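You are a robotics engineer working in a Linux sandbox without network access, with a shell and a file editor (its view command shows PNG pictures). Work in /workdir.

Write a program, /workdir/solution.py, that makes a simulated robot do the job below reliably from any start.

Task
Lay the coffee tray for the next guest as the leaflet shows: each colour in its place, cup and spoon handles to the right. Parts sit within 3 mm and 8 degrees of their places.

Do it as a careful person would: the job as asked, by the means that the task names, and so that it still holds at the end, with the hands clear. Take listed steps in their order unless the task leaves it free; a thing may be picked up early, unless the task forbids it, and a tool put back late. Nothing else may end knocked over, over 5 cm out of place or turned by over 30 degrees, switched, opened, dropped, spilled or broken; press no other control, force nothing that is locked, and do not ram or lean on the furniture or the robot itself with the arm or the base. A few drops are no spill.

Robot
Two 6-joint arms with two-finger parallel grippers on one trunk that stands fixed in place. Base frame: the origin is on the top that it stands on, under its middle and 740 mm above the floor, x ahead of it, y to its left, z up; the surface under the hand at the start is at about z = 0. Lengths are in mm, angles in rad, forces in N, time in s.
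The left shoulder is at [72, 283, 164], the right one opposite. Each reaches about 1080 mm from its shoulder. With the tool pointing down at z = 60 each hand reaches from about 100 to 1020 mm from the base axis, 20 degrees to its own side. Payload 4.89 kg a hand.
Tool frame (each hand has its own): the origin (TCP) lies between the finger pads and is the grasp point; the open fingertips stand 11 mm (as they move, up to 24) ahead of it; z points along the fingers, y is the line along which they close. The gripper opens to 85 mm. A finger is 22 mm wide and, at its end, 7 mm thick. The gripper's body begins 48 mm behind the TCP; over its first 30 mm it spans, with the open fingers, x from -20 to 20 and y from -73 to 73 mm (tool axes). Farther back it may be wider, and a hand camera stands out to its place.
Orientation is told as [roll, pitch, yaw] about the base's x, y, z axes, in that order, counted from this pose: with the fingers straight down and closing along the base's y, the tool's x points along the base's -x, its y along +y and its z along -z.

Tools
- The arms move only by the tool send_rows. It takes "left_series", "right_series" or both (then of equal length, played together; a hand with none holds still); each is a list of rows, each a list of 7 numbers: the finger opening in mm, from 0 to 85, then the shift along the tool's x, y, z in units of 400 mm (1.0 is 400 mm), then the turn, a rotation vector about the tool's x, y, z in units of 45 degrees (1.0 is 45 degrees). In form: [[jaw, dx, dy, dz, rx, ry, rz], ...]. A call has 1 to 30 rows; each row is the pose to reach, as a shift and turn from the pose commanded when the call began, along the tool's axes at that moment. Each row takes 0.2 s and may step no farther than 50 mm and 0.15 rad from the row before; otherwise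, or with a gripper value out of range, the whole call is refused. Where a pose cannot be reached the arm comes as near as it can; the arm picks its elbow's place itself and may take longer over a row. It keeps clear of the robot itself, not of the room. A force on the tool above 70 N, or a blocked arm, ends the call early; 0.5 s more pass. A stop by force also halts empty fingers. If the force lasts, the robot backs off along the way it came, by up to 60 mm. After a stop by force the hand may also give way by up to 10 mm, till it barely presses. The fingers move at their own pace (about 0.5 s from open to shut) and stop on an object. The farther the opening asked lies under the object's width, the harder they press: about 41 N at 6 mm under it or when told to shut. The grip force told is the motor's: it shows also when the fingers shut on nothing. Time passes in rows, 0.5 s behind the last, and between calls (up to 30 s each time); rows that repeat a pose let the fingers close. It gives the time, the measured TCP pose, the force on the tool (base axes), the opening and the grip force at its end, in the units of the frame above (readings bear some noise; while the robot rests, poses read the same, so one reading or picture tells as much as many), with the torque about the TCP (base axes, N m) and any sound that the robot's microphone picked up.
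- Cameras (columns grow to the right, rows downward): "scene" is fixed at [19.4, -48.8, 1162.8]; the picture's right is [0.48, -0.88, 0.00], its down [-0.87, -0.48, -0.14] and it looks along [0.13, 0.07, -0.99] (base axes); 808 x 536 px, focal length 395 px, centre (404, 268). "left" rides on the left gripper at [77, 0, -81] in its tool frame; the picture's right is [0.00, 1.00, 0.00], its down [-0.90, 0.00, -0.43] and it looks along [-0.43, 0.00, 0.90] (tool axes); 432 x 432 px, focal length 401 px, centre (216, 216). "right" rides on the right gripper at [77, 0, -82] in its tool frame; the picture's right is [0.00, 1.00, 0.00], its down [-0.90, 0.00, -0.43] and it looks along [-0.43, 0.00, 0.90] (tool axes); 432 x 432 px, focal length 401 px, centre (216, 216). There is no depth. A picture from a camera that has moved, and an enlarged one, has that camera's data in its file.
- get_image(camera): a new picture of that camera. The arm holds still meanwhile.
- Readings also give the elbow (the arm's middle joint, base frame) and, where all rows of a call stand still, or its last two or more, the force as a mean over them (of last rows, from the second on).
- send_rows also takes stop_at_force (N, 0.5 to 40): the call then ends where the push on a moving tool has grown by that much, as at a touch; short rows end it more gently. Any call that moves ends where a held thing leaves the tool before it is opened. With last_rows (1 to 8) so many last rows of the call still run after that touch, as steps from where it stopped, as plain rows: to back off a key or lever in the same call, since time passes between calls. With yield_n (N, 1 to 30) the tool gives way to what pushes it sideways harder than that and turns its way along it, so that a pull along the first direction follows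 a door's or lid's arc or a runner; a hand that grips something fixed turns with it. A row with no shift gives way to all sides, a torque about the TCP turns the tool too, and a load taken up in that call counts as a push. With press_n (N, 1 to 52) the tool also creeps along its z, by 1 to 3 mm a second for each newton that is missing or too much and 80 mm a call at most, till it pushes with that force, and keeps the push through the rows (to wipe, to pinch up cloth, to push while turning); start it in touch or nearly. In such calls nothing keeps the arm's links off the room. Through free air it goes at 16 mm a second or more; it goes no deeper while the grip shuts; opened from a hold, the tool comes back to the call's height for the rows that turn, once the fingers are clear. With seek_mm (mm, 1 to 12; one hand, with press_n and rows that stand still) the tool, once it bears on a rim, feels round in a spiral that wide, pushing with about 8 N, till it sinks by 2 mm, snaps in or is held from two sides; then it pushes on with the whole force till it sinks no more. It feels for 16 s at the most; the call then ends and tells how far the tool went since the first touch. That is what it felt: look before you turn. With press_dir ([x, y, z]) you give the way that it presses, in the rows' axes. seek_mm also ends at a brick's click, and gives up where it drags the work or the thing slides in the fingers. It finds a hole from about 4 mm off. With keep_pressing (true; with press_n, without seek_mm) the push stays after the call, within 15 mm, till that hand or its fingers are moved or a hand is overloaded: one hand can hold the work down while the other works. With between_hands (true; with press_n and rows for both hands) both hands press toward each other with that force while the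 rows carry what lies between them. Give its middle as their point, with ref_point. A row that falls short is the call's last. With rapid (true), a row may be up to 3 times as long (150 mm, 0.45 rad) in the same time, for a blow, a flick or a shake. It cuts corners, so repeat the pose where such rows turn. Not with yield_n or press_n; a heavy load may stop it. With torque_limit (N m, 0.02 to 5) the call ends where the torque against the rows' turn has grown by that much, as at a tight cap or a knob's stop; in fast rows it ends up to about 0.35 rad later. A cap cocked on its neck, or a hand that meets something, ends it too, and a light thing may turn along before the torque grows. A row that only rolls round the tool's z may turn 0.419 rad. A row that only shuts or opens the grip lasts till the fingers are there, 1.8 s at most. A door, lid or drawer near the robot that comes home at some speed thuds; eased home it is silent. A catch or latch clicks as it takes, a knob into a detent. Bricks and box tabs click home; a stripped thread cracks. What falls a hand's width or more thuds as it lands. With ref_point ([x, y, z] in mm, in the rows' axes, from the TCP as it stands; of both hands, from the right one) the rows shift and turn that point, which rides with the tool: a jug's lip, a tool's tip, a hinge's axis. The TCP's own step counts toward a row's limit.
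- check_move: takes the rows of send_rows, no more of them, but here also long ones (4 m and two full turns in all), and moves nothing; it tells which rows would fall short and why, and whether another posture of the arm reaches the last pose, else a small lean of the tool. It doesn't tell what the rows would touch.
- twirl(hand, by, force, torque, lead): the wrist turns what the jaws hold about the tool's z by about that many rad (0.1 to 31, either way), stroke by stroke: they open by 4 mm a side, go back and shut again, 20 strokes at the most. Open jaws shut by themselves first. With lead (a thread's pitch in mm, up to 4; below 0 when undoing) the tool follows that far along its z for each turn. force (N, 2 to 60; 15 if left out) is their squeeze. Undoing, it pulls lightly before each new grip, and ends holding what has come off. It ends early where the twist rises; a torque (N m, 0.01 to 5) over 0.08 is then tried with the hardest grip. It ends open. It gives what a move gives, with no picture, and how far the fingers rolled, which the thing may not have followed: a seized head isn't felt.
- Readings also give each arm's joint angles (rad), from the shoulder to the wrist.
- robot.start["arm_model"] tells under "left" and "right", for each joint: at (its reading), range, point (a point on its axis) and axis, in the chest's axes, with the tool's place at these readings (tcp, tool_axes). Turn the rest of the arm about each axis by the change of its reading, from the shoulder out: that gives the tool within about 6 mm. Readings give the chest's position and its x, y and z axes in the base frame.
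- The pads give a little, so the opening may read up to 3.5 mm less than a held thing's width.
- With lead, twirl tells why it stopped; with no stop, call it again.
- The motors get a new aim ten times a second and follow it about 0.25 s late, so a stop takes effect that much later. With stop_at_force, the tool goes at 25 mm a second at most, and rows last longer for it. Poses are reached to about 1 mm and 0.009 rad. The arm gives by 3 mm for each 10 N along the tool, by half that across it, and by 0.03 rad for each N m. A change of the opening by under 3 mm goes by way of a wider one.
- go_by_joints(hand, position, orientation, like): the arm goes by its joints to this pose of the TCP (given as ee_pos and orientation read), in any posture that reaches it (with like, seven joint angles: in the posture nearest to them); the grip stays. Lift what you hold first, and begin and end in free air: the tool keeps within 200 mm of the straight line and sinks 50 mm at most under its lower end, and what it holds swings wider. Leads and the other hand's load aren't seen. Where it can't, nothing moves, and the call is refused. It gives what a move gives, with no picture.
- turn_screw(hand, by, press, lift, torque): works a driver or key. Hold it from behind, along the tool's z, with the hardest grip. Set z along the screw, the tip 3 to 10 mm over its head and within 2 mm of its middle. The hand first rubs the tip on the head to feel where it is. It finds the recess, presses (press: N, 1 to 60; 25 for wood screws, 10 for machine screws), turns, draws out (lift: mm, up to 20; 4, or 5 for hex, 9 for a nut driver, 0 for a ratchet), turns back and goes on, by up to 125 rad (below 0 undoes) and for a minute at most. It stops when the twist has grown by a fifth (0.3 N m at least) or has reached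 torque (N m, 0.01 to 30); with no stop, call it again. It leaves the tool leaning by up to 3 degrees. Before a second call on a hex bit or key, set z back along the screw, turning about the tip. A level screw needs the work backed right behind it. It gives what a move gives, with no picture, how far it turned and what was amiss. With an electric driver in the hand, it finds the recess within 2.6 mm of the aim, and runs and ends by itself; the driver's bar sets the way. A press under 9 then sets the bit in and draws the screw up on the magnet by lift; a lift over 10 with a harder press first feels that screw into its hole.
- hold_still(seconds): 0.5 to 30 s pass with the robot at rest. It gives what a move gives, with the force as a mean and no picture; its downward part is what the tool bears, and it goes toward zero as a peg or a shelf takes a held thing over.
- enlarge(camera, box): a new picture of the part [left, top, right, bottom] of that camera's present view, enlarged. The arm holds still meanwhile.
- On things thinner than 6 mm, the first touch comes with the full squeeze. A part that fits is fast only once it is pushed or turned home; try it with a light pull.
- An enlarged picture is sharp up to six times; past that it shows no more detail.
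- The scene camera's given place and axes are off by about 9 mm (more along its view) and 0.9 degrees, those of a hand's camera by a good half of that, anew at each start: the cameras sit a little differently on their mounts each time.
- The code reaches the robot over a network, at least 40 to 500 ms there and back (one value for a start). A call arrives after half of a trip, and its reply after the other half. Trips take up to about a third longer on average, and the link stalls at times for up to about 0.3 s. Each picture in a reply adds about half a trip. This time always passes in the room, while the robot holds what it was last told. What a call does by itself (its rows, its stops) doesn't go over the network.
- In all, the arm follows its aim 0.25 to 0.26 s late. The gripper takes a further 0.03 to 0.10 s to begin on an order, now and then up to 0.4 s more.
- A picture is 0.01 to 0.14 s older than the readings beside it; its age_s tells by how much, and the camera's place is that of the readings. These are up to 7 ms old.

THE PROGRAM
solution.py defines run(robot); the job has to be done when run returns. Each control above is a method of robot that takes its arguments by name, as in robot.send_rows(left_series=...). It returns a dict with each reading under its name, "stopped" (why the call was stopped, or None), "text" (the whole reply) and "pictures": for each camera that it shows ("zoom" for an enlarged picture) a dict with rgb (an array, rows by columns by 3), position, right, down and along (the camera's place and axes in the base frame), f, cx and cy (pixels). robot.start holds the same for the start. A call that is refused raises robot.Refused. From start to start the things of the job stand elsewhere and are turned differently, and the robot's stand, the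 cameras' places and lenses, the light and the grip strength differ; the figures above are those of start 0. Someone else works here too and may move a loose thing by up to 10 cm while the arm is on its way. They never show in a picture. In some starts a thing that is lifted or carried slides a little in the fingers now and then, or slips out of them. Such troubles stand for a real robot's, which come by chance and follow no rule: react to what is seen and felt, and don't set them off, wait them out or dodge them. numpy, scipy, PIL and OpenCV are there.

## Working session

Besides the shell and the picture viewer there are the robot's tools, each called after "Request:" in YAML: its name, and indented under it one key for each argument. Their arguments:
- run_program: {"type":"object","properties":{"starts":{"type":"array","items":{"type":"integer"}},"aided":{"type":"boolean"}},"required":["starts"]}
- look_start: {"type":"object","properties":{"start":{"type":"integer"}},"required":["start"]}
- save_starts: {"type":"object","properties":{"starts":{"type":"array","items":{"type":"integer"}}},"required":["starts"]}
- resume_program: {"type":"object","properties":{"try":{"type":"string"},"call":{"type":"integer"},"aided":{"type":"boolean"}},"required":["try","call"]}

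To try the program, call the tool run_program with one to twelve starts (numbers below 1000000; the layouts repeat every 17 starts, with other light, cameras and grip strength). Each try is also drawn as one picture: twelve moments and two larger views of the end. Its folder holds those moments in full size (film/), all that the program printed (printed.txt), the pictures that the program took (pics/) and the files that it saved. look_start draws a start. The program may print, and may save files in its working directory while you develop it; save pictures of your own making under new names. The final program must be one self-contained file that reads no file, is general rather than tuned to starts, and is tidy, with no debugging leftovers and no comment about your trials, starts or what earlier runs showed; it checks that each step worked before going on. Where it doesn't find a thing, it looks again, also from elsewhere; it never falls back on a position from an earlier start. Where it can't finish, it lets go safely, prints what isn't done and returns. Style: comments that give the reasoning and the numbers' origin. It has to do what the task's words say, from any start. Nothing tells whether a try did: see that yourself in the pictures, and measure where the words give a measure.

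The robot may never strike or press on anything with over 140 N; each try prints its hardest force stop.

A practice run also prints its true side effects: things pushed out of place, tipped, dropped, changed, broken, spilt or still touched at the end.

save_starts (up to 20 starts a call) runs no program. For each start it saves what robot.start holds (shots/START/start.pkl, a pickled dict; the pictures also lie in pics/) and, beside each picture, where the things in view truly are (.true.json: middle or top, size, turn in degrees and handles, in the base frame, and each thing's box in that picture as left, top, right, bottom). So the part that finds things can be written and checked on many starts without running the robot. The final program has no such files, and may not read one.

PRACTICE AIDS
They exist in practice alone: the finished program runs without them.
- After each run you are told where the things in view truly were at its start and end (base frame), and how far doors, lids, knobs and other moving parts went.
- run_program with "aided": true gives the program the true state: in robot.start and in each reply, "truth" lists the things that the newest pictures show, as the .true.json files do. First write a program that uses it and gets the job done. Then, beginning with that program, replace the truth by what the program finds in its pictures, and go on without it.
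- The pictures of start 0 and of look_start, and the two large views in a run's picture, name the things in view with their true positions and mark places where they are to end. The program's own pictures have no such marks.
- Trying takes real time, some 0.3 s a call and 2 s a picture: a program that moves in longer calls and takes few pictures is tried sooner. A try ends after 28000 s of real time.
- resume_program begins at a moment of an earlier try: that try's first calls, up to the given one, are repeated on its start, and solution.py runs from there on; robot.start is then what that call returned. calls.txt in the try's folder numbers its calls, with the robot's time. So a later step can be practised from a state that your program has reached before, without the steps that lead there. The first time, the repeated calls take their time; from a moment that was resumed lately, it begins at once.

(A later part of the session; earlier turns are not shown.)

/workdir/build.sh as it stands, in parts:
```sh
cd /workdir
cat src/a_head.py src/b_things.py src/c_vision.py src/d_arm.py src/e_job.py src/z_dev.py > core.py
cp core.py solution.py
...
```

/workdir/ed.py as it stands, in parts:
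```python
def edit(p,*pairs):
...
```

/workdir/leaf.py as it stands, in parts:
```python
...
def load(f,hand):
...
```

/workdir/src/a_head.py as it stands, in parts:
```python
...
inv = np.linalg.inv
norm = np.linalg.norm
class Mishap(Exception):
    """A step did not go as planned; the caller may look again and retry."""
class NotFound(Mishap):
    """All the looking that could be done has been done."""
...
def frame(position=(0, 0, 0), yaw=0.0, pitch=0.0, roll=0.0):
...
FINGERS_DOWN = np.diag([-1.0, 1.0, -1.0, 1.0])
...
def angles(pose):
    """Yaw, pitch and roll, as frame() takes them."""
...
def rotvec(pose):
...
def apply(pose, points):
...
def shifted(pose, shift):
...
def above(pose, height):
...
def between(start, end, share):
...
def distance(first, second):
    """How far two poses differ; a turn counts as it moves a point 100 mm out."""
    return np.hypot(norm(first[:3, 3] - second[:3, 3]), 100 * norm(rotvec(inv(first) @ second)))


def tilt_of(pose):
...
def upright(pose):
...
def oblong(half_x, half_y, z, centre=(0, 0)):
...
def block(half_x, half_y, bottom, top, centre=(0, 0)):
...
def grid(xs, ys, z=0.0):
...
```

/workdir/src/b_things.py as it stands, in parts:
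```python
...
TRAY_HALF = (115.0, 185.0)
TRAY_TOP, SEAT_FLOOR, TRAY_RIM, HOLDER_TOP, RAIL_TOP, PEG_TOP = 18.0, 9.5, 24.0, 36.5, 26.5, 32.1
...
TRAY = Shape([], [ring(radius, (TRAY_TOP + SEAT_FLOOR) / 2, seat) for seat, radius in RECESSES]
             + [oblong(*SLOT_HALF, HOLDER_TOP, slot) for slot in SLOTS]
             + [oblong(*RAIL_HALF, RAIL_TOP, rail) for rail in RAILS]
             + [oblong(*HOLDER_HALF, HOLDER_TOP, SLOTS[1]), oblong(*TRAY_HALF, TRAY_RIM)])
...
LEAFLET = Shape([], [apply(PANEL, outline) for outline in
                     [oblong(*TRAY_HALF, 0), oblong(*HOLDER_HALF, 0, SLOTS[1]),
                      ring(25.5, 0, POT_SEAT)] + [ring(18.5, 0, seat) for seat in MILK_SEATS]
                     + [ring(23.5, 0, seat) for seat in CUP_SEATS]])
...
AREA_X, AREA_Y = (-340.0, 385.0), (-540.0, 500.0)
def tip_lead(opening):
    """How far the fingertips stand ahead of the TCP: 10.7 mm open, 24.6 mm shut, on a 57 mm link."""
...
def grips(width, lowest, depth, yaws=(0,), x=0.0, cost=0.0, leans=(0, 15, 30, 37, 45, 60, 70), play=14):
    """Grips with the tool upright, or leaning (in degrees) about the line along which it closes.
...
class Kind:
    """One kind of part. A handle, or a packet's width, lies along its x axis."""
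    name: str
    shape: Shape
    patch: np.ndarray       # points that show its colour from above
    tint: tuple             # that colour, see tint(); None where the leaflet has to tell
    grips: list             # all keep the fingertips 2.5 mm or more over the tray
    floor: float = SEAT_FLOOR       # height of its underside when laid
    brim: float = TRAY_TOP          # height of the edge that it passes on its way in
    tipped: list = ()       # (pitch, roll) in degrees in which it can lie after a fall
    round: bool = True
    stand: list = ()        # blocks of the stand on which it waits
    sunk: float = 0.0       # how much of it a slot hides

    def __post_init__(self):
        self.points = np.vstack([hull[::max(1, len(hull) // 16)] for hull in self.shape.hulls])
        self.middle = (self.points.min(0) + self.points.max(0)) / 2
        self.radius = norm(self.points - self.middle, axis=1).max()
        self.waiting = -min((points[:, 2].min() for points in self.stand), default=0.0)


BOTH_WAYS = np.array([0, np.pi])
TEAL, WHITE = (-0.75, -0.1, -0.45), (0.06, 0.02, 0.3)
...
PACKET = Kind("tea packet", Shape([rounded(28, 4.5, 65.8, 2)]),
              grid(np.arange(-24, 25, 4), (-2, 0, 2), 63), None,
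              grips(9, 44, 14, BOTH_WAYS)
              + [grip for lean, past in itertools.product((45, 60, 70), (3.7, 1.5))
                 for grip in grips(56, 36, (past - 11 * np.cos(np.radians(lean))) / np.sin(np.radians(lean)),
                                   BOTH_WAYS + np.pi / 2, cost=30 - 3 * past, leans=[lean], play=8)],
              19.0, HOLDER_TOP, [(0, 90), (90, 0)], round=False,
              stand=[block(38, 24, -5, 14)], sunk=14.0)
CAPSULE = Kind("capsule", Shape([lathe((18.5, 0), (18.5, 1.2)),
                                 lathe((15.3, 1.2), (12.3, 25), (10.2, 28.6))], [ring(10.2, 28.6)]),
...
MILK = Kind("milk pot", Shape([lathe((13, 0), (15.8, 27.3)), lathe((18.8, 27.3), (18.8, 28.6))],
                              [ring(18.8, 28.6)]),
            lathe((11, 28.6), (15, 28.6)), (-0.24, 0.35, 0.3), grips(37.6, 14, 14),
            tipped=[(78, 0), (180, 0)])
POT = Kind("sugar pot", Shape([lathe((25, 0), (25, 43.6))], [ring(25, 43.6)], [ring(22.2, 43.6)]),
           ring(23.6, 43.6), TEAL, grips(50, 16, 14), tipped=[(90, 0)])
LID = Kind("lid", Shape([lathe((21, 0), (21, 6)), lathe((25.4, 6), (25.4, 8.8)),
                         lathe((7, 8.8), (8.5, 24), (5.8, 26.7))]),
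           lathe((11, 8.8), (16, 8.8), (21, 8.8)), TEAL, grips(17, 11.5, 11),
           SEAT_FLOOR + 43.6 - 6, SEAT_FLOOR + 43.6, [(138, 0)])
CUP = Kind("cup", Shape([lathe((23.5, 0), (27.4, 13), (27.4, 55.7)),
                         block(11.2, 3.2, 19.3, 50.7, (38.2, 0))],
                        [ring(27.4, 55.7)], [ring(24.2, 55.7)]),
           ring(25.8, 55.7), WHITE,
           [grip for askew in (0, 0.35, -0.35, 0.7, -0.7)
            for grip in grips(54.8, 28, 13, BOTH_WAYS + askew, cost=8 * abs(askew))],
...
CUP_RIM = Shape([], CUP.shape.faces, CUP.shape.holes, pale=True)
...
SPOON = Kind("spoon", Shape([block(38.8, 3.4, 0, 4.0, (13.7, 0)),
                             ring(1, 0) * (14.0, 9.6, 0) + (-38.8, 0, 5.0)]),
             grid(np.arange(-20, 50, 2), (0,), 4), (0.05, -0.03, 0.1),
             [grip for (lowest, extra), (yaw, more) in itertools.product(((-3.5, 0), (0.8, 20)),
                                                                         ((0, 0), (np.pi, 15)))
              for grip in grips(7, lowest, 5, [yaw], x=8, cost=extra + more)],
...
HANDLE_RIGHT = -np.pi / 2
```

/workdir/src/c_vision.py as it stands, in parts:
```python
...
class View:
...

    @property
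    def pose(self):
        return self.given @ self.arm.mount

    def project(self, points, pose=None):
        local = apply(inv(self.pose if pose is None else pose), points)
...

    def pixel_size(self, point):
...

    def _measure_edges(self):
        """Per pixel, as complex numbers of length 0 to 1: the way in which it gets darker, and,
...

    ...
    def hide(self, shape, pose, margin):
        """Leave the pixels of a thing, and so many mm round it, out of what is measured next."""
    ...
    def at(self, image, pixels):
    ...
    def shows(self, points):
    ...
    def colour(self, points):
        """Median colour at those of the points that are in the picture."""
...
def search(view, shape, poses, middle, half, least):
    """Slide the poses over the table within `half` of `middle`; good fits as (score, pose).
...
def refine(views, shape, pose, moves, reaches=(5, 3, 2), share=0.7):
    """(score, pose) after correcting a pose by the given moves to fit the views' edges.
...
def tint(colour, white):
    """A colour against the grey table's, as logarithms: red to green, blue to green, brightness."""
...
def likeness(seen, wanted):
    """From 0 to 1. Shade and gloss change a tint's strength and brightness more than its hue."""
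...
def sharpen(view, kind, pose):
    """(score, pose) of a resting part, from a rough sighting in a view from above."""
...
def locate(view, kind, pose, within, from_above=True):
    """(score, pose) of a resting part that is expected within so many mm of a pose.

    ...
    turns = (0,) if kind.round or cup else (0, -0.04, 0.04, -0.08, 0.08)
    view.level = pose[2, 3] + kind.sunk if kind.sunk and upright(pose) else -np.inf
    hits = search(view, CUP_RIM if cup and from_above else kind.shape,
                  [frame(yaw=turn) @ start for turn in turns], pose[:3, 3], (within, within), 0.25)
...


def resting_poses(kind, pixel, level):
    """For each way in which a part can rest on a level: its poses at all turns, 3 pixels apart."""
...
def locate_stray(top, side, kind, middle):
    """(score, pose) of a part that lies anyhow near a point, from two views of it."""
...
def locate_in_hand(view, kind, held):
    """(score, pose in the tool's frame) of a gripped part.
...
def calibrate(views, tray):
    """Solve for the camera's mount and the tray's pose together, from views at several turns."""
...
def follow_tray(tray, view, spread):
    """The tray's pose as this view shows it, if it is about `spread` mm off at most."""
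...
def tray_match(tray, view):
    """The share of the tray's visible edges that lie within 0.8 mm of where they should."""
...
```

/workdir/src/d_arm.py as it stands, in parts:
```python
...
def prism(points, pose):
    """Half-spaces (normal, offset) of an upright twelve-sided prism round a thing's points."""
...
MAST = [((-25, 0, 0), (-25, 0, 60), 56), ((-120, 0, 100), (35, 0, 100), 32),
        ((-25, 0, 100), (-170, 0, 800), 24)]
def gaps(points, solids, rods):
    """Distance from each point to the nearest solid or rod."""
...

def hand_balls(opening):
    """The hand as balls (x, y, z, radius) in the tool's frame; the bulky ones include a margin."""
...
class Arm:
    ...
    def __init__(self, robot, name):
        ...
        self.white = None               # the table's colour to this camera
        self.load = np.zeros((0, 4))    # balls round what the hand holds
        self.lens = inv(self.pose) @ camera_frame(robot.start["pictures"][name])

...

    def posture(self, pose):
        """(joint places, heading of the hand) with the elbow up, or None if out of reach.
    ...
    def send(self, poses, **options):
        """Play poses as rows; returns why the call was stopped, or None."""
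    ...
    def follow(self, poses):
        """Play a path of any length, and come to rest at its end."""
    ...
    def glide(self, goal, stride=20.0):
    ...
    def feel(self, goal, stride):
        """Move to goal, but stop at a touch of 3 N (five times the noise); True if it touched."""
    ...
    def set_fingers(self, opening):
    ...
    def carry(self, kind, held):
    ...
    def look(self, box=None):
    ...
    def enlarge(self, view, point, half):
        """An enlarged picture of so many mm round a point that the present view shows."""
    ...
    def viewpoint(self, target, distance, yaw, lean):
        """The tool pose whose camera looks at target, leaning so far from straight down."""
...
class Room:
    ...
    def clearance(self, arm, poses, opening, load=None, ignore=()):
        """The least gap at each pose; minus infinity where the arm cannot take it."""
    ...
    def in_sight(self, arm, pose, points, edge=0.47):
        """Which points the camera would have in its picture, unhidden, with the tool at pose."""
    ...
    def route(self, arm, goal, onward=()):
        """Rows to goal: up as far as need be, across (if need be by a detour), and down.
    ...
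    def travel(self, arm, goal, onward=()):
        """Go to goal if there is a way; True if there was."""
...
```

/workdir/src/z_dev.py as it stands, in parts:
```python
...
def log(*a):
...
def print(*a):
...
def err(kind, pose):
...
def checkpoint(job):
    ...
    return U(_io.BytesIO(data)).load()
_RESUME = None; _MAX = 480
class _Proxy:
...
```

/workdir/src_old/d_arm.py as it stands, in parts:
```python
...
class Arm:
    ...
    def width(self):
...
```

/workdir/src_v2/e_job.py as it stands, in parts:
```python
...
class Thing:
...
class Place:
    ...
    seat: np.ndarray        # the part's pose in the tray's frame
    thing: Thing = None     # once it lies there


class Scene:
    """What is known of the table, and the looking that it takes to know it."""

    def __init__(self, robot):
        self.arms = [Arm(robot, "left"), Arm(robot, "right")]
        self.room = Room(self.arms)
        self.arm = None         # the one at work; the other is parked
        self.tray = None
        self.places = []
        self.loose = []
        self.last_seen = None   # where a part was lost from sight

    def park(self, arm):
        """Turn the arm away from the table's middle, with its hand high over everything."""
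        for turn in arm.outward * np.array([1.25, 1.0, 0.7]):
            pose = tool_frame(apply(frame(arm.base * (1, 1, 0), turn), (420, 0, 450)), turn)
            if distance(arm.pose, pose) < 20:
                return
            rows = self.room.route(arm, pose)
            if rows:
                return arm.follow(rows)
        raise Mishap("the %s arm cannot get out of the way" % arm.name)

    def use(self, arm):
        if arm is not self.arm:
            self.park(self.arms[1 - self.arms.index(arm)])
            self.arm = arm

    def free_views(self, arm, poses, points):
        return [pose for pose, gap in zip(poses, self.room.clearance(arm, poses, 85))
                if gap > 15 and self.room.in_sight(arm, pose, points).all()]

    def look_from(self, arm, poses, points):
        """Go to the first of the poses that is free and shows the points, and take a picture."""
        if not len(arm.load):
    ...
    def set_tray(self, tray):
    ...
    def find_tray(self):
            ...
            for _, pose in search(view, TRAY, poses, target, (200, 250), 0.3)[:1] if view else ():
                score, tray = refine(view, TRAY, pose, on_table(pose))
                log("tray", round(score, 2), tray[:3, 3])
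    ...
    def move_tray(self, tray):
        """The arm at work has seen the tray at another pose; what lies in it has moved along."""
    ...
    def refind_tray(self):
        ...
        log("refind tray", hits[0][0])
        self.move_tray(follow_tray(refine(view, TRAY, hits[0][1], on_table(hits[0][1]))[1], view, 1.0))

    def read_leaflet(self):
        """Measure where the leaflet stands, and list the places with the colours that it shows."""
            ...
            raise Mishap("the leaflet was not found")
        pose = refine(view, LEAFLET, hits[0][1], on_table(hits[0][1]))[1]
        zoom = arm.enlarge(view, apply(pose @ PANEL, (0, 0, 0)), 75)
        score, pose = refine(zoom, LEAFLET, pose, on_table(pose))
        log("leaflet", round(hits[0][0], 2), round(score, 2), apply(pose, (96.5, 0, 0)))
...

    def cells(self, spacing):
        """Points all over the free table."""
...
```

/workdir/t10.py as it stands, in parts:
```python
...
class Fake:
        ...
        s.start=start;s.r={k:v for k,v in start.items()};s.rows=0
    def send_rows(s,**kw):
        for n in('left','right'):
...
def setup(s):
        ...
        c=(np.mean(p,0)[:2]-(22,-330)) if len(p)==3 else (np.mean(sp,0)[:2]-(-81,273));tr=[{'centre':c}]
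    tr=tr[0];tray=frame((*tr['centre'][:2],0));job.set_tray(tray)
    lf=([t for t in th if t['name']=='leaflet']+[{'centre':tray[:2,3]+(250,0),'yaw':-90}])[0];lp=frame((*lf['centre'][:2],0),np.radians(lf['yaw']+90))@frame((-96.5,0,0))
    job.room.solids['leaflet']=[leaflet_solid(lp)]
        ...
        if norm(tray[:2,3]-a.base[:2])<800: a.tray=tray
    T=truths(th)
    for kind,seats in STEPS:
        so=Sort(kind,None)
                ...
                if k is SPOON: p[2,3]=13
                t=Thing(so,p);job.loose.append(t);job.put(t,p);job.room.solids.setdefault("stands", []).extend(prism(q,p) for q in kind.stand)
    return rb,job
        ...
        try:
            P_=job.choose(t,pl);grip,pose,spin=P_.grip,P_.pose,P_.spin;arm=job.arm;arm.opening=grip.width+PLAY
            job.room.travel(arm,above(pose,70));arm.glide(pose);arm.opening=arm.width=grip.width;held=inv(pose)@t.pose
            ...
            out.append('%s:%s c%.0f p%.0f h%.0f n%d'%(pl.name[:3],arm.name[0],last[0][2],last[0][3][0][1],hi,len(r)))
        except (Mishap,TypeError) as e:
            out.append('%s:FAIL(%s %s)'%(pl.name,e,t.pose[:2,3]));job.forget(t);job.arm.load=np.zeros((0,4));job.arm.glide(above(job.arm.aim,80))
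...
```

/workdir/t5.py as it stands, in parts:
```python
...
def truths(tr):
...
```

```bash
cd /workdir && cat > /tmp/e1.py <<'EOF'
from ed import edit, cut
edit('src/a_head.py',
'''    """How far two poses differ; a turn counts as it moves a point 100 mm out."""
    return np.hypot(norm(first[:3, 3] - second[:3, 3]), 100 * norm(rotvec(inv(first) @ second)))
''','''    """How far poses differ; a turn counts as it moves a point 100 mm out."""
    return norm((first - second) * (70.7, 70.7, 70.7, 1), axis=(-2, -1))
''')
edit('src/b_things.py',
'''        self.waiting = -min((points[:, 2].min() for points in self.stand), default=0.0)
''','''        self.waiting = -min((points[:, 2].min() for points in self.stand), default=0.0)
        self.depth = self.brim - self.floor
        self.spins = np.array([frame(yaw=yaw) for yaw in np.arange(24 if self.round else 1) * np.pi / 12])
''')
edit('src/d_arm.py',
'''        self.load = np.zeros((0, 4))    # balls round what the hand holds
''','''        self.load = NO_LOAD             # balls round what the hand holds
        self.barred = []                # tool poses that were tried in vain
''',
'''def hand_balls(opening):''','''NO_LOAD = np.zeros((0, 4))


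def hand_balls(opening):''',
'''    def posture(self, pose):''','''    @property
    def yaw(self):
        return angles(self.pose @ FINGERS_DOWN)[0]

    def posture(self, pose):''')
edit('src/c_vision.py',
'''    def _measure_edges(self):''','''    def footprint(self):
        """The point of the table in the picture's middle, and how far the picture reaches from it."""
        far = -self.pose[2, 3] / self.pose[2, 2]
        return apply(self.pose, (0, 0, far)), (0.62 * far,) * 2

    def _measure_edges(self):''')
s=open('src/e_job.py').read()
a=s.index('    def cells(self, spacing):')
head=s[:a]
tail='''    def cells(self, spacing, on_tray=False):
        """Points all over the free table."""
        cells = grid(np.arange(*AREA_X, spacing), np.arange(*AREA_Y, spacing))
        cells = apply(self.tray, cells)
        return cells[self.in_area(cells, on_tray)]

    def in_area(self, points, on_tray):
        """At which of the points a part could be."""
        x, y, _ = apply(inv(self.tray), points).T
        feet = [(arm.base * (1, 1, 0), arm.base, 90) for arm in self.arms]
        fixtures = self.room.solids["leaflet"] + self.room.solids["wall"]
        return ((AREA_X[0] <= x) & (AREA_Y[0] <= y) & (y < AREA_Y[1])
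                & (on_tray | (abs(x) > TRAY_HALF[0] + 8) | (abs(y) > TRAY_HALF[1] + 8))
                & (gaps(points * (1, 1, 0), fixtures, MAST + feet) > 12))

    def white(self, view):
        """The table's colour in this view; if it shows too little of it, as it was last seen."""
        cells = self.cells(15)
        cells = cells[self.room.in_sight(view.arm, view.tool, cells, 0.52)]
        if view.shows(cells).sum() > 20 or view.arm.white is None:
            view.arm.white = view.colour(cells) if len(cells) else np.median(view.rgb, axis=(0, 1))
        return view.arm.white

    def put(self, thing, pose):
        """Note where a part is, so that the arms keep clear of it and of its stand."""
        kind, thing.pose = thing.sort.kind, pose
        self.room.solids[thing] = [prism(hull, pose) for hull in kind.shape.hulls]
        waits = upright(pose) and abs(pose[2, 3] - kind.waiting) < 0.1
        self.room.solids[thing, "stand"] = [prism(points, pose) for points in kind.stand if waits]

    def add(self, thing):
        self.loose.append(thing)
        self.put(thing, thing.pose)

    def forget(self, thing):
        self.room.solids.pop(thing, None)
        self.room.solids.pop((thing, "stand"), None)
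        if thing in self.loose:
            self.loose.remove(thing)

    def trust(self, thing):
        """A sighting's quality, halved for each try that has failed at its spot."""
        return thing.quality / 2 ** sum(sort is thing.sort and norm(spot - thing.pose[:2, 3]) < 20
                                        for sort, spot in self.failures)

    def at_hand(self, sort):
        return sum(thing.sort is sort and self.trust(thing) > 0.17 for thing in self.loose)

    def missing(self, sort):
        return sum(place.sort is sort and not place.thing for place in self.places) > self.at_hand(sort)

    def judge(self, view, white, kind, score, pose):
        """The thing that a fit stands for; its quality tells how well outline and colour agree."""
        seen = tint(view.colour(apply(pose, kind.patch)), white)
        sort = max((place.sort for place in self.places if place.sort.kind is kind),
                   key=lambda sort: likeness(seen, sort.tint))
        alike = likeness(seen, sort.tint)
        # Only the top of a milk pot is blue.
        if kind is MILK and not upright(pose):
            alike = max(alike, likeness(seen, WHITE))
        return Thing(sort, pose, score * np.sqrt(np.nan_to_num(alike)))

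    def credible(self, view, thing, on_tray=False):
        middle = apply(thing.pose, [thing.sort.kind.middle])
        return (thing.quality > 0.22 and self.in_area(middle, on_tray)[0]
                and self.room.in_sight(view.arm, view.tool, middle, 0.52)[0])

    def sightings(self, view, white, kind):
        """The parts of a kind that a view seems to show, on the table or on their stand."""
        poses = [frame((0, 0, kind.waiting), angles(self.tray)[0] + HANDLE_RIGHT + turn)
                 for turn in ((0, -0.06, 0.06, -0.12, 0.12) if kind.stand else (0,))]
        hits = search(view, CUP_RIM if kind is CUP else kind.shape, poses, *view.footprint(), 0.33)
        found = [self.judge(view, white, kind, *sharpen(view, kind, pose)) for score, pose in hits
                 if self.credible(view, self.judge(view, white, kind, score, pose))]
        return [thing for thing in found if thing.quality > 0.25]

    def notice(self, view):
        """Bring the list of loose parts up to date with a view of the table."""
        arm, white = view.arm, self.white(view)
        for thing in list(self.loose):
            kind = thing.sort.kind
            if (self.room.in_sight(arm, view.tool, apply(thing.pose, kind.points)).all()
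                    and locate(view, kind, thing.pose, 6)[0] < 0.25):
                log("   gone", view.index, kind.name, thing.pose[:2, 3])
                self.forget(thing)
        kinds = dict.fromkeys(place.sort.kind for place in self.places if not place.thing)
        found = [thing for kind in kinds for thing in self.sightings(view, white, kind)]
        # Round things pass for each other; where sightings coincide, the best one is believed.
        for thing in sorted(found, key=lambda thing: -thing.quality):
            kind = thing.sort.kind
            same = [other for other in self.loose if coincide(view, thing, other)]
            if any(other.quality > thing.quality - 0.1 or other.sort is thing.sort for other in same):
                continue
            # From afar, any strip or blotch can look somewhat like a part; enlarged, it does not.
            if thing.quality < 0.65 or kind is SPOON:
                if not self.missing(thing.sort):
                    continue
                zoom = arm.enlarge(view, apply(thing.pose, kind.middle), 25 + abs(kind.points).max())
                thing = self.judge(zoom, white, kind, *locate(zoom, kind, thing.pose, 6))
                log("   zoom", zoom.index, kind.name, round(thing.quality, 2), thing.pose[:2, 3])
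            if thing.quality > 0.35:
                for other in same:
                    self.forget(other)
                self.add(thing)
                log("   seen", view.index, kind.name, round(thing.quality, 2), thing.pose[:2, 3])

    def hunt(self, view, sort):
        """Look in a view for a part that may have fallen, and so may lie anyhow, even on the tray."""
        kind, known, white = sort.kind, list(self.loose), self.white(view)
        self.notice(view)
        leads = [thing for thing in self.loose if thing.sort is sort and thing not in known]
        for thing in leads:
            self.forget(thing)
        if not self.missing(sort):
            return
        self.hide_known(view)
        middle, half = view.footprint()
        for poses in resting_poses(kind, view.pixel_size(middle), TRAY_TOP / 2):
            leads += [self.judge(view, white, kind, *hit)
                      for hit in search(view, kind.shape, poses, middle, half, 0.3)]
        leads = [thing for thing in leads if thing.sort is sort and self.credible(view, thing, on_tray=True)]
        spots, found = [], []
        for lead in sorted(leads, key=lambda thing: -self.trust(thing)):
            spot = apply(lead.pose, kind.middle)
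            if len(spots) < 4 and all(norm(spot - other) > 25 for other in spots):
                spots.append(spot)
                log("   lead", view.index, round(lead.quality, 2), spot, round(np.degrees(tilt_of(lead.pose))))
                found += self.examine(sort, spot)
                if found and self.trust(found[-1]) > 0.6:
                    break
        if found:
            self.add(max(found, key=self.trust))

    def hide_known(self, view):
        for thing in self.loose + [place.thing for place in self.places if place.thing]:
            view.hide(thing.sort.kind.shape, thing.pose, 1.5)

    def examine(self, sort, spot):
        """The part near a point as two close views show it, in a list; empty if they show none."""
        arm = self.arm
        top = self.look_at(arm, spot, 220)
        side = self.look_from(arm, [arm.viewpoint(spot, 220, arm.yaw + way * turn, lean) for lean in (0.6, 0.45)
                                    for turn in (1.2, 0.8, 1.6, 2.2, 0.4, 0) for way in (1, -1)], spot[None])
        if not (top and side):
            return []
        white = self.white(top)
        self.hide_known(top)
        self.hide_known(side)
        thing = self.judge(top, white, sort.kind, *locate_stray(top, side, sort.kind, spot))
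        log("   examined", top.index, side.index, round(thing.quality, 2), thing.pose[:3, 3], np.degrees(angles(thing.pose)).round(), err(sort.kind, thing.pose))
        return [thing] if thing.sort is sort and thing.quality > 0.4 else []

    def look_for(self, sort, spot, fallen):
        """A part is not where it should be: look round the spot where it was last."""
        self.last_seen = np.r_[spot[:2], 0]
        view = self.look_at(self.arm, self.last_seen, 340)
        if view and not fallen:
            self.notice(view)
        if view and (fallen or self.missing(sort)):
            self.hunt(view, sort)

    def survey(self, sorts, closely=False):
        """Look over the table until all the parts of these sorts have been seen."""
        cells = self.cells(30, on_tray=closely) + (0, 0, 25)
        unseen = np.ones(len(cells), bool)
        for own_side in (True, False):
            for arm in sorted(self.arms, key=lambda arm: arm is not self.arm):
                if arm.tray is None:
                    continue
                untried = unseen & (norm(cells[:, :2] - arm.base[:2], axis=1) < 950)
                if own_side and all(other.tray is not None for other in self.arms):
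                    untried &= cells[:, 1] * arm.outward > -40
                while untried.sum() > (12 if own_side else 0) and any(map(self.missing, sorts)):
                    self.use(arm)
                    target, view = self.look_over(arm, cells[untried], 340 if closely else 480)
                    if view:
                        unseen &= ~self.room.in_sight(arm, arm.pose, cells)
                        self.hunt(view, sorts[0]) if closely else self.notice(view)
                    untried &= unseen & (norm(cells - target, axis=1) > 70)

    def look_over(self, arm, cells, far):
        """A picture that takes in as many of the cells as it can, and the cell that it aims at."""
        worth = np.ones(len(cells))
        if self.last_seen is not None:
            worth /= 1 + (norm(cells - self.last_seen, axis=1) / 200) ** 2
        crowd = np.exp(-(norm(cells[:, None] - cells, axis=-1) / (0.35 * far)) ** 4) @ worth
        target = cells[crowd.argmax()]
        poses = self.free_views(arm, [arm.viewpoint(target, far, yaw, lean) for lean in (0.1, 0.35)
                                      for yaw in np.arange(12) * np.pi / 6], target[None])
        poses.sort(key=lambda pose: 4 * abs(arm.posture(pose)[1] - arm.yaw)
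                   - self.room.in_sight(arm, pose, cells).sum())
        return target, self.look_from(arm, poses, target[None])

    def find(self, sort):
        """A loose part of this sort; if none is known, looks everywhere, and then more closely."""
        for closely in (False, True):
            if not self.at_hand(sort):
                self.survey([sort], closely)
        things = [thing for thing in self.loose if thing.sort is sort]
        if not things:
            raise NotFound("it was not found")
        # One that lies on the tray may be in the way of the next.
        return max(things, key=lambda thing: self.trust(thing) * (
            1 if self.in_area(thing.pose[None, :3, 3], False)[0] else 3))


# ----------------------------------------------------------------------------- laying the tray

HOVER = 22.0    # a held part waits this high over its seat's edge, so the camera sees the seat


@dataclass(eq=False)
class Hold:
    thing: Thing
    grip: Grip
    pose: np.ndarray        # of the part in the tool's frame


class Job(Scene):
    def goal(self, place):
        """Where the part has to go, as the arm at work measures it."""
        goal = self.arm.tray @ place.seat
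        if place.sort.kind is LID:
            goal[:2, 3] = self.place_of(POT).thing.pose[:2, 3]
        return goal

    def place_of(self, kind):
        return next(place for place in self.places if place.sort.kind is kind)

    def in_place(self, place, pose):
        # The task allows 3 mm and 8 degrees; the rest is left for the error of measuring.
        off = inv(self.goal(place)) @ pose
        turn = tilt_of(off) if place.sort.kind.round else norm(rotvec(off))
        return norm(off[:3, 3]) < 2.4 and turn < np.radians(6)

    def costs(self, poses, opening, ignore=()):
        """For each tool pose, how cramped and twisted the hand would be; infinite if barred."""
        def gap(poses, height):
            return self.room.clearance(arm, above(poses, height), opening, NO_LOAD, ignore)

        arm, costs = self.arm, np.full(len(poses), np.inf)
        free = np.flatnonzero(gap(poses, 0) > 0.5)
        # The gap under the fingertips is small by design, so room is judged a little higher up.
        rooms = 1.5 * np.minimum(gap(poses[free], 8), 10) + np.minimum(gap(poses[free], 70), 15)
        for index, room in zip(free[rooms > 10], rooms[rooms > 10]):
            pose = poses[index]
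            twist = arm.posture(pose)[1] - np.arctan2(*(pose[:3, 3] - arm.base)[1::-1])
            costs[index] = 30 - room + 0.7 * abs(twist)
        return costs

    def in_turn(self, poses, costs):
        """Indices of tool poses to try: the cheapest first, but shunning those like failed ones."""
        costs = np.array(costs)
        for _ in range(min(12, np.isfinite(costs).sum())):
            index = np.argmin(costs + sum(15 * np.exp(-(distance(poses, other) / 30) ** 2)
                                          for other in self.arm.barred))
            yield index
            costs[index] = np.inf
            self.arm.barred.append(poses[index])

    def reach_for(self, thing, place):
        """Bring a hand over a part; returns the grip, and the tool's pose for it.

        If no grip lets a hand lay the part, any will do that lets it move the part elsewhere.
        """
        kind = thing.sort.kind
        arms = sorted((arm for arm in self.arms if arm.tray is not None),
                      key=lambda arm: norm(thing.pose[:2, 3] - arm.base[:2]) - 150 * (arm is self.arm))
        for direct, arm in itertools.product((True, False), arms):
            self.use(arm)
            poses = np.array([thing.pose @ kind.spins @ grip.pose for grip in kind.grips])
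            costs = np.array([grip.cost + self.costs(picks, grip.opening, [thing])
                              for grip, picks in zip(kind.grips, poses)])
            for grip, row in zip(kind.grips, costs):
                if direct and np.isfinite(row).any():
                    row += self.costs(self.goal(place) @ kind.spins @ grip.pose, grip.opening, [thing]).min()
            poses = poses.reshape(-1, 4, 4)
            for index in self.in_turn(poses, costs.ravel()):
                grip, pose = kind.grips[index // len(kind.spins)], poses[index]
                arm.opening = grip.opening
                # Below 85 mm the fingertips could meet a part that someone has moved there.
                height = max(85, top_of(thing) + 20) - tip_height(pose, grip)
                if self.room.travel(arm, above(pose, height), [pose]):
                    log("plan", arm.name, direct, round(costs.ravel()[index], 1), np.degrees(angles(pose @ FINGERS_DOWN)).round())
                    return grip, pose
        raise Mishap("neither hand can grip it")

    def close_in(self, thing, grip, pose):
        """Look at the part from just over it; returns the tool's pose for the grip, corrected."""
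        arm, kind = self.arm, thing.sort.kind
        height = top_of(thing) + 8 - tip_height(pose, grip)
        if arm.feel(above(pose, height), 5):
            raise Mishap("something is in the way")
        view = arm.look()
        seen = self.judge(view, self.white(view), kind, *(fit := locate(view, kind, thing.pose, 10, False)))
        log("  close", view.index, round(fit[0], 2), round(seen.quality, 2), seen.pose[:3, 3], (seen.pose - thing.pose)[:2, 3], round(np.degrees(angles(seen.pose)[0]), 1), err(kind, seen.pose))
        # A cup that has been moved may have been turned too.
        if (fit[0] < 0.45 or seen.sort is not thing.sort
                or kind is CUP and distance(seen.pose, thing.pose) > 4):
            raise Mishap("it is not where it was seen")
        pose = seen.pose @ inv(thing.pose) @ pose
        self.put(thing, seen.pose)
        arm.glide(above(pose, height - 4))
        return pose

    def grasp(self, thing, grip, pose):
        arm = self.arm
        if arm.feel(pose, 4):
            # The lowest grips leave less room over the table than the arm may be off.
            if arm.pose[2, 3] > pose[2, 3] + 2.5:
                raise Mishap("the fingers touched something")
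            arm.glide(above(arm.aim, 1))
        # 6 mm under the part's width gives the full squeeze.
        arm.set_fingers(grip.width - 8)
        off = apply(inv(pose), arm.pose[:3, 3])
        log("  grip", arm.width, off)
        if not self.holds(grip):
            raise Mishap("the grip missed")
        # The fingers centre the part between them, but leave the tool's other errors as they are.
        hold = Hold(thing, grip, shifted(inv(pose) @ thing.pose, -off * (1, 0, 1)))
        arm.carry(thing.sort.kind, hold.pose)
        self.room.solids.setdefault("stands", []).extend(self.room.solids[thing, "stand"])
        self.forget(thing)
        return hold

    def holds(self, grip):
        # The soft pads make the opening read up to 3.5 mm under the part's width.
        return max(grip.width - 6, 2) < self.arm.width < grip.width + 4

    def carry_to(self, hold, goals, height, costs=0.0):
        """Bring the held part so high over the best of some poses; returns which it was."""
        poses = goals @ inv(hold.pose)
        for index in self.in_turn(poses, costs + self.costs(poses, hold.grip.opening)):
            if self.room.travel(self.arm, above(poses[index], height), [poses[index]]):
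                return index
        raise Mishap("it cannot be laid as it is held")

    def check_hold(self, view, hold):
        """Measure how the part sits in the fingers; returns how far it has moved there."""
        kind = hold.thing.sort.kind
        if not self.holds(hold.grip):
            raise Mishap("it slipped out of the fingers")
        score, seen = locate_in_hand(view, kind, hold.pose)
        log("  held", view.index, round(score, 2), (seen - hold.pose)[:3, 3], np.degrees(rotvec(seen @ inv(hold.pose))).round(1), self.arm.width, err(kind, view.tool @ seen))
        moved = distance(seen, hold.pose) if score > 0.3 else 0
        if moved:
            hold.pose = seen
            self.arm.carry(kind, seen)
        view.hide(kind.shape, view.tool @ hold.pose, 2)
        return moved

    def tray_in(self, view, spread):
        """The tray's pose in a close view of it, or None if it is not where it should be."""
        shown = view.open
        self.hide_known(view)
        tray = follow_tray(view.arm.tray, view, spread)
        match = tray_match(tray, view)
        view.open = shown
        log("  tray", round(match, 2), (tray - view.arm.tray)[:2, 3], np.degrees(angles(tray)[0]).round(2))
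        return tray if match > 0.5 else None

    def insert(self, place, hold):
        """Carry the part to its seat and lower it in; returns its pose there."""
        arm, kind = self.arm, place.sort.kind
        # The seats leave a millimetre of play, and the arm may be off by as much.
        seeks, tray_checked = [3, 3, 6], False
        arm.glide(above(arm.aim, kind.depth + HOVER), 10)
        for _ in range(6):
            spin = kind.spins[self.carry_to(hold, self.goal(place) @ kind.spins, kind.depth + HOVER)]
            view = arm.look()
            if self.check_hold(view, hold) > 6:
                continue
            if self.tray_in(view, 0.5) is not None or tray_checked:
                pose = self.goal(place) @ spin @ inv(hold.pose)
                if self.lower(pose, kind.depth, seeks.pop(0)):
                    return pose @ hold.pose
                arm.glide(above(pose, kind.depth + HOVER), 10)
                arm.barred.append(pose)
                if not seeks:
                    break
            # The tray is loose; someone, or the feeling for the seat, may have shifted it.
            self.refind_tray()
            tray_checked = True
        raise Mishap("it would not go into its seat")

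    def lower(self, pose, depth, seek):
        """Lower the held part through the seat's edge, `depth` over pose; True if it got in."""
        arm = self.arm
        if arm.feel(above(pose, depth + 8), 5):
            return False
        arm.glide(above(pose, depth + 3), 8)
        log("  over", (arm.pose - pose)[:3, 3], (arm.aim - pose)[:3, 3])
        touched = arm.feel(above(pose, -3), 1.5)
        log("  down", touched, (arm.pose - pose)[:3, 3])
        # From this height down the seat guides the part, and it settles when let go.
        inside = pose[2, 3] + 0.6 * depth
        if touched and arm.pose[2, 3] > inside:
            stopped = arm.send([arm.aim] * 3, press_n=5, seek_mm=seek, press_dir=(-arm.aim[2, :3]).tolist())
            log("  seek", (arm.pose - pose)[:3, 3], stopped)
        return arm.pose[2, 3] < inside

    def set_down(self, hold):
        """Put the held part on a free spot near the tray, upright if the grip allows."""
        arm, kind = self.arm, hold.thing.sort.kind
        spots = self.cells(40)
        solids = [solid for group in self.room.solids.values() for solid in group]
        feet = [(other.base * (1, 1, 0), other.base, 180) for other in self.arms]
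        room = np.minimum(gaps(spots, solids, MAST + feet) - kind.radius, 60)
        ranks = np.argsort(norm(spots - self.tray[:3, 3], axis=1) + 0.3 * norm(spots - arm.pose[:3, 3], axis=1) - 10 * room)
        rests = [(40 * tilt_of(poses[0]), frame(yaw=yaw) @ poses[0] @ spin)
                 for poses in resting_poses(kind, 1.0, 0.0) for yaw in np.arange(12) * np.pi / 6
                 for spin in (kind.spins[:1] if upright(poses[0]) else kind.spins)]
        goal = None
        for spot in spots[ranks[room[ranks] > 20][:9:3]]:
            with suppress(Mishap):
                goals = shifted(np.array([pose for _, pose in rests]), spot)
                goal = goals[self.carry_to(hold, goals, HOVER, np.array([cost for cost, _ in rests]))]
                break
        # Even with no way to a free spot, the part is lowered until it rests rather than dropped.
        arm.feel(above(arm.aim, -3 - apply(arm.aim, arm.load[:, :3])[:, 2].min()), 1.5)
        log("  set down", arm.pose[:3, 3], goal is not None and round(np.degrees(tilt_of(goal))))

    def let_go(self, grip):
        arm = self.arm
        arm.load = NO_LOAD
        arm.set_fingers(grip.opening)
        arm.glide(above(arm.aim, 60), 15)

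    def sits(self, view, place):
        """Whether a view shows the part properly in its place."""
        kind, goal = place.sort.kind, self.goal(place)
        score, pose = locate(view, kind, goal, 10)
        seen = self.judge(view, self.white(view), kind, score, pose)
        log("  laid", place.name, view.index, round(score, 2), round(seen.quality, 2), (pose - goal)[:2, 3], round(np.degrees(angles(inv(goal) @ pose)[0]), 1), err(kind, pose))
        good = score > 0.4 and seen.quality > 0.25 and seen.sort is place.sort and self.in_place(place, pose)
        if good:
            self.put(place.thing, pose)
        return good

    def inspect(self, place):
        """Look whether the part is properly in its place, and return the view that shows it so."""
        kind = place.sort.kind
        # Only a slanting view shows whether a packet is all the way down.
        for lean in (0.45, 0.15) if kind is PACKET else (0.15, 0.4):
            view = self.look_at(self.arm, apply(self.goal(place), kind.middle), 220, lean)
            if view is None:
                continue
            tray = self.tray_in(view, 1.5)
            if tray is None:
                self.refind_tray()
            elif (shift := distance(tray, self.arm.tray)) > 0.8:
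                # One view is hardly better than a millimetre, so a small shift is half believed.
                self.move_tray(between(self.arm.tray, tray, 0.5 if shift < 1.5 else 1))
            if self.sits(view, place):
                return view
        thing, place.thing = place.thing, None
        self.forget(thing)
        self.look_for(place.sort, thing.pose[:3, 3], fallen=True)
        raise Mishap("it does not sit in its place")

    def attempt(self, place):
        """One try at laying a part. Whatever happens, the hand is empty and raised after it."""
        thing, hold = self.find(place.sort), None
        if self.in_place(place, thing.pose):
            self.loose.remove(thing)
            place.thing = thing
            return
        self.failures.append((thing.sort, thing.pose[:2, 3]))
        grip, pose = self.reach_for(thing, place)
        try:
            hold = self.grasp(thing, grip, self.close_in(thing, grip, pose))
            self.failures.pop()
            self.put(thing, self.insert(place, hold))
        except Mishap as mishap:
            log("MISHAP!", mishap)
            self.arm.barred.append(pose)
            if hold and self.holds(grip):
                with suppress(Mishap):
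                    self.set_down(hold)
            spot = (self.arm.pose @ hold.pose if hold else thing.pose)[:3, 3]
            self.forget(thing)
            self.let_go(grip)
            self.look_for(thing.sort, spot, fallen=bool(hold))
            raise
        place.thing = thing
        self.let_go(grip)
        self.inspect(place)

    def lay(self, place):
        if place.sort.kind is LID and not self.place_of(POT).thing:
            place.trouble = "the sugar pot is not in its place"
            return
        for _ in range(6):
            try:
                return self.attempt(place)
            except Mishap as mishap:
                log("MISHAP", mishap)
                place.trouble = str(mishap)
                if isinstance(mishap, NotFound):
                    return

    def review(self):
        """Check all that is laid once more, as later work or someone else may have upset it."""
        view = None
        for place in self.places:
            covered = place.sort.kind is POT and self.place_of(LID).thing
            if place.thing and not covered and not (view and self.sits(view, place)):
                try:
                    view = self.inspect(place)
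                except Mishap as mishap:
                    log("MISHAP", mishap)
                    place.trouble = str(mishap)

    def prepare(self):
        self.find_tray()
        first = self.arm
        self.calibrate(first)
        self.read_leaflet()
        self.calibrate(self.arms[1 - self.arms.index(first)])
        self.survey([place.sort for place in self.places])

    def lay_all(self):
        for _ in range(3):
            for place in self.places:
                if not place.thing:
                    log("==", place.name)
                    checkpoint(self)
                    self.lay(place)
            log("== review")
            checkpoint(self)
            self.review()
            if all(place.thing for place in self.places):
                return


def run(robot):
    job = Job(robot)
    job.prepare()
    finish(job)


def finish(job):
    job.lay_all()
    job.park(job.arm)
    print("not done:", [(place.name, place.trouble) for place in job.places if not place.thing])
'''
open('src/e_job.py','w').write(head+tail)
edit('src/e_job.py',
'''    thing: Thing = None     # once it lies there
''','''    thing: Thing = None     # once it lies there
    trouble: str = "its turn did not come"


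def top_of(thing):
    return apply(thing.pose, thing.sort.kind.points)[:, 2].max()


def tip_height(pose, grip):
    return apply(pose, oblong(11, 0, tip_lead(grip.width)))[:, 2].min()


def coincide(view, first, second):
    """Whether two sightings claim the same spot, on the table or in the picture."""
    def covers(thing, other):
        pixels = view.project(apply(thing.pose, thing.sort.kind.points)).astype(np.float32)
        middle = view.project(apply(other.pose, other.sort.kind.middle))
        return cv2.pointPolygonTest(cv2.convexHull(pixels), middle.tolist(), False) > 0

    apart = norm(first.pose[:2, 3] - second.pose[:2, 3])
    return apart < 28 or apart < 60 and covers(first, second) and covers(second, first)
''',
'''        self.last_seen = None   # where a part was lost from sight
''','''        self.last_seen = None   # where a part was lost from sight
        self.failures = []      # (sort, spot) of the tries that got no grip on a part
''',
'''            if distance(arm.pose, pose) < 20:
                return
            rows = self.room.route(arm, pose)
            if rows:
                return arm.follow(rows)
''','''            if distance(arm.pose, pose) < 20 or self.room.travel(arm, pose):
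                return
''',
'''            rows = self.room.route(arm, pose)
            if rows:
                try:
                    arm.follow(rows)
                    return arm.look()
                except Mishap as mishap:
                    log("   look_from", mishap)
                    continue
        return None

    def look_at(self, arm, target, distance):
        """A picture of a point from above, with as little turning of the hand as will do."""
        here = angles(arm.pose @ FINGERS_DOWN)[0]
        poses = [arm.viewpoint(target, distance, here + side * turn, lean)
                 for lean in (0.15, 0.4, 0.65) for turn in np.arange(0, 3.2, 0.4) for side in (1, -1)]
''','''            if self.room.travel(arm, pose):
                return arm.look()
        return None

    def look_at(self, arm, target, far, lean=0.15):
        """A picture of a point from above, with as little turning of the hand as will do."""
        poses = [arm.viewpoint(target, far, arm.yaw + turn, lean + more) for more in (0, 0.25, 0.5)
                 for turn in sorted(np.arange(-7, 9) * 0.4, key=abs)]
''',
'score, tray = refine(view, TRAY','score, tray = refine([view], TRAY',
'follow_tray(refine(view, TRAY','follow_tray(refine([view], TRAY',
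'pose = refine(view, LEAFLET','pose = refine([view], LEAFLET',
'refine(zoom, LEAFLET','refine([zoom], LEAFLET',
)
edit('src/z_dev.py','_MAX = 480','_MAX = 900')
EOF
cat ed.py; cp /tmp/e1.py e1.py && python3 e1.py && rm e1.py && sh build.sh && python3 -m pyflakes core.py 2>&1 | head
```

```text
def edit(p,*pairs):
    s=open(p).read()
    for a,b in zip(pairs[::2],pairs[1::2]):
        assert s.count(a)==1,(s.count(a),a)
        s=s.replace(a,b)
    open(p,'w').write(s)
def cut(p,a,b,new):
    s=open(p).read();i=s.index(a);j=s.index(b,i) if b else len(s)
    open(p,'w').write(s[:i]+new+s[j:])
python3.13: No module named pyflakes
```

```bash
cd /workdir && cat > e1.py <<'EOF'
from ed import edit, cut
edit('src/e_job.py',
'''            if self.room.travel(arm, pose):
                return arm.look()
''','''            with suppress(Mishap):
                if self.room.travel(arm, pose):
                    return arm.look()
''',
'''        if not self.missing(sort):
            return
        self.hide_known(view)
''','''        self.hide_known(view)
''',
'''        self.survey([place.sort for place in self.places])
''','''        if all(arm.tray is None for arm in self.arms):
            raise Mishap("neither camera could be calibrated on the tray")
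        self.survey([place.sort for place in self.places])
''')
edit('src/b_things.py',
'''    sunk: float = 0.0       # how much of it a slot hides
''','',
''',
              stand=[block(38, 24, -5, 14)], sunk=14.0)''',''', stand=[block(38, 24, -5, 14)])''')
edit('src/c_vision.py',
'''    view.level = pose[2, 3] + kind.sunk if kind.sunk and upright(pose) else -np.inf
''','''    sunk = upright(pose) and pose[2, 3] > 1 and kind is not SPOON
    view.level = pose[2, 3] + kind.depth if sunk else -np.inf
''')
s=open('t10.py').read()
s=s.replace("    def send_rows(s,**kw):","    def check_move(s,**kw): return {'text':'ok'}\n    def send_rows(s,**kw):")
s=s.replace("t=Thing(so,p);job.loose.append(t);job.put(t,p);job.room.solids.setdefault(\"stands\", []).extend(prism(q,p) for q in kind.stand)","p[2,3]=k.waiting;job.add(Thing(so,p))")
a=s.index("            P_=job.choose");b=s.index("        except (Mishap,TypeError)")
s=s[:a]+'''            grip,pose=job.reach_for(t,pl);arm=job.arm;info=last[0]
            arm.glide(pose);arm.opening=arm.width=grip.width;hold=Hold(t,grip,inv(pose)@t.pose)
            arm.carry(k,hold.pose);job.room.solids.setdefault("stands", []).extend(job.room.solids[t, "stand"]);job.forget(t);arm.glide(above(pose,22+k.depth))
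            n0=rb.rows;i=job.carry_to(hold,job.goal(pl)@k.spins,k.depth+HOVER);G=job.goal(pl)@k.spins[i]@inv(hold.pose);n=rb.rows-n0
            arm.glide(G);pl.thing=t;job.put(t,G@hold.pose);job.let_go(grip)
            out.append('%s:%s%s c%.0f p%.0f n%d'%(pl.name[:3],arm.name[0],'' if info[2] else ' INDIRECT',info[3],info[4][1],n))
'''+s[b:]
s=s.replace("job.set_tray(tray)\n","job.set_tray(tray);job.arm=job.arms[1]\n",1).replace("    T=truths(th)\n","    job.park(job.arms[0]);T=truths(th)\n")
open('t10.py','w').write(s)
EOF
python3 e1.py && sh build.sh && (python3 t10.py 0 1 2 3 4 5 6 7 8 > a.out 2>&1 & python3 t10.py 9 10 11 12 13 14 15 16 > b.out 2>&1; wait; cat a.out b.out | cut -c1-420)
```

```text
0 11s tea:r c1 p-0 n23 | tea:r c1 p-0 n18 | tea:r c1 p-0 n16 | cap:r c0 p-0 n28 | cap:r c0 p-0 n20 | cap:r c0 p-0 n18 | cap? | mil:r c3 p15 n16 | mil:r c1 p-0 n15 | sug:l c3 p15 n24 | lid:l c0 p-0 n30 | cup:l c1 p-0 n16 | cup:l c2 p-0 n35 | spo:l c9 p37 n23 | spo:l c10 p30 n23
1 8s tea:r c1 p-0 n23 | tea:r c1 p-0 n18 | tea:r c1 p-0 n16 | cap:r c0 p-0 n22 | cap:r c0 p-0 n27 | cap:r c5 p-15 n36 | cap? | mil:r c3 p15 n12 | mil? | sug:l c3 p15 n30 | lid:l c0 p-0 n24 | cup:l c2 p-0 n30 | cup:l c0 p-0 n22 | spo? | spo?
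2 14s tea:r c1 p-0 n23 | tea:r c1 p-0 n18 | tea:r c1 p-0 n16 | cap:r c0 p-0 n32 | cap:r c4 p15 n22 | cap:l c0 p-0 n15 | cap:r c0 p-0 n22 | mil:r c3 p15 n18 | mil? | sug:l c8 p37 n26 | lid:l c3 p15 n28 | cup:l c1 p-0 n10 | cup:l c2 p-0 n23 | spo:l c4 p15 n23 | spo:l c4 p-0 n23
3 12s tea:r c1 p-0 n23 | tea:r c1 p-0 n18 | tea:r c1 p-0 n16 | cap:r c0 p-0 n24 | cap:r c0 p-0 n20 | cap:r c0 p-0 n23 | cap? | mil:r c3 p15 n18 | mil:r c1 p-0 n17 | sug:l c4 p-15 n29 | lid:l c0 p-0 n28 | cup:l c2 p-0 n28 | cup:l c2 p-0 n39 | spo:l c4 p15 n23 | spo:l c4 p-0 n23
4 14s tea:r c1 p-0 n23 | tea:r c1 p-0 n18 | tea:r c1 p-0 n16 | cap:r c8 p-15 n15 | cap:r c0 p-0 n28 | cap:r c4 p15 n20 | cap:r c0 p-0 n19 | mil:r c3 p15 n16 | mil:r c2 p-0 n10 | sug:l c0 p-0 n31 | lid:l c0 p-0 n26 | cup:l c1 p-0 n16 | cup:l c4 p15 n23 | spo:l c1 p-0 n23 | spo:l c4 p-0 n24
5 11s tea:r c1 p-0 n23 | tea:r c1 p-0 n18 | tea:r c1 p-0 n16 | cap:r c0 p-0 n23 | cap:r c0 p-0 n18 | cap:r c0 p-0 n18 | cap:r c7 p30 n22 | mil:r c3 p15 n16 | mil:r c2 p-0 n17 | sug:l c0 p-0 n22 | lid:l c0 p-0 n24 | cup:l c2 p-0 n16 | cup:l c3 p-0 n23 | spo:l c4 p15 n23 | spo:l c4 p-0 n23
6 12s tea:r c1 p-0 n23 | tea:r c1 p-0 n18 | tea:r c1 p-0 n16 | cap:r c0 p-0 n30 | cap:r c4 p15 n20 | cap:r c0 p-0 n12 | cap:r c0 p-0 n14 | mil:r c0 p-0 n18 | mil:r c4 p-15 n23 | sug:l c0 p-0 n25 | lid:l c0 p-0 n29 | cup:l c1 p-0 n22 | cup:l c3 p-0 n25 | spo:l c7 p30 n23 | spo:l c7 p15 n23
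7 11s tea:r c1 p-0 n23 | tea:r c1 p-0 n18 | tea:r c1 p-0 n16 | cap:r c0 p-0 n20 | cap:r c0 p-0 n22 | cap:r c0 p-0 n18 | cap:r c0 p-0 n20 | mil:r c4 p15 n18 | mil:r c1 p-0 n17 | sug:l c0 p-0 n22 | lid:l c3 p15 n26 | cup:l c1 p-0 n28 | cup:l c2 p-0 n27 | spo:l c4 p15 n23 | spo:l c4 p-0 n23
8 11s tea:r c1 p-0 n23 | tea:r c1 p-0 n18 | tea:r c1 p-0 n16 | cap:r c0 p-0 n24 | cap:r c4 p15 n24 | cap:r c0 p-0 n21 | cap:r c4 p15 n24 | mil:r c0 p-0 n14 | mil:r c1 p-0 n12 | sug:l c0 p-0 n26 | lid:l c3 p15 n28 | cup:l c2 p-0 n32 | cup:l c1 p-0 n25 | spo:l c8 p30 n23 | spo:l c7 p15 n23
9 12s tea:r c2 p-0 n23 | tea:r c2 p-0 n18 | tea:r c1 p-0 n16 | cap:r c0 p-0 n32 | cap:r c1 p-0 n25 | cap:r c0 p-0 n26 | cap:r c0 p-0 n20 | mil:r c3 p15 n14 | mil:r c3 p-0 n18 | sug:r c3 p15 n31 | lid:r c0 p-0 n31 | cup:r c7 p15 n14 | cup:r c5 p-15 n33 | spo? | spo?
10 13s tea:r c1 p-0 n23 | tea:r c1 p-0 n18 | tea:r c1 p-0 n16 | cap:r c4 p15 n24 | cap:r c0 p-0 n26 | cap:r c0 p-0 n28 | cap:r c7 p30 n20 | mil:r c0 p-0 n14 | mil:r c1 p-0 n15 | sug:l c7 p30 n33 | lid:l c0 p-0 n37 | cup:l c1 p-0 n12 | cup:l c1 p-0 n21 | spo:l c4 p15 n23 | spo:l c6 p15 n23
11 9s tea:r c1 p-0 n23 | tea:r c1 p-0 n18 | tea:r c1 p-0 n16 | cap:r c4 p15 n30 | cap:r c0 p-0 n28 | cap:r c0 p-0 n18 | cap:r c4 p15 n20 | mil:r c0 p-0 n16 | mil:r c1 p-0 n12 | sug:l c0 p-0 n26 | lid:l c0 p-0 n29 | cup:l c2 p-0 n22 | cup? | spo? | spo?
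12 10s tea:r c2 p-0 n23 | tea:r c2 p-0 n18 | tea:r c2 p-0 n16 | cap:r c0 p-0 n27 | cap:r c7 p30 n29 | cap:r c0 p-0 n26 | cap? | mil:r c0 p-0 n14 | mil:r c1 p-0 n17 | sug:l c3 p15 n28 | lid:l c0 p-0 n27 | cup:l c5 p15 n22 | cup? | spo:l c1 p-0 n22 | spo:l c3 p-0 n23
13 9s tea:r c2 p-0 n23 | tea:r c2 p-0 n18 | tea:r c2 p-0 n16 | cap:r c0 p-0 n28 | cap:r c0 p-0 n21 | cap:r c0 p-0 n25 | cap:r c4 p15 n16 | mil:r c0 p-0 n16 | mil? | sug:l c0 p-0 n24 | lid:l c0 p-0 n28 | cup:l c10 p15 n18 | cup? | spo:l c1 p-0 n22 | spo?
14 11s tea:r c1 p-0 n23 | tea:r c1 p-0 n18 | tea:r c1 p-0 n16 | cap:r c0 p-0 n18 | cap:r c0 p-0 n20 | cap? | cap? | mil:r c0 p-0 n16 | mil:r c2 p-0 n14 | sug:l c0 p-0 n24 | lid:l c0 p-0 n32 | cup:l c1 p-0 n12 | cup:l c2 p-0 n41 | spo:l c4 p15 n23 | spo:l c4 p-0 n23
15 13s tea:r c1 p-0 n23 | tea:r c1 p-0 n18 | tea:r c1 p-0 n16 | cap:r c0 p-0 n31 | cap:r c3 p15 n22 | cap:r c0 p-0 n28 | cap:r c0 p-0 n20 | mil:r c3 p15 n14 | mil? | sug:l c0 p-0 n29 | lid? | cup:l c2 p-0 n14 | cup:l c16 p-30 n29 | spo:l c7 p30 n23 | spo:l c9 p30 n23
16 10s tea:r c1 p-0 n23 | tea:r c1 p-0 n18 | tea:r c1 p-0 n16 | cap:r c0 p-0 n26 | cap:r c4 p15 n20 | cap? | cap? | mil:r c3 p15 n18 | mil:r c2 p-0 n17 | sug:l c0 p-0 n22 | lid:l c0 p-0 n28 | cup:l c2 p-0 n32 | cup:l c1 p-0 n23 | spo:l c1 p-0 n23 | spo:l c4 p-0 n24
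```

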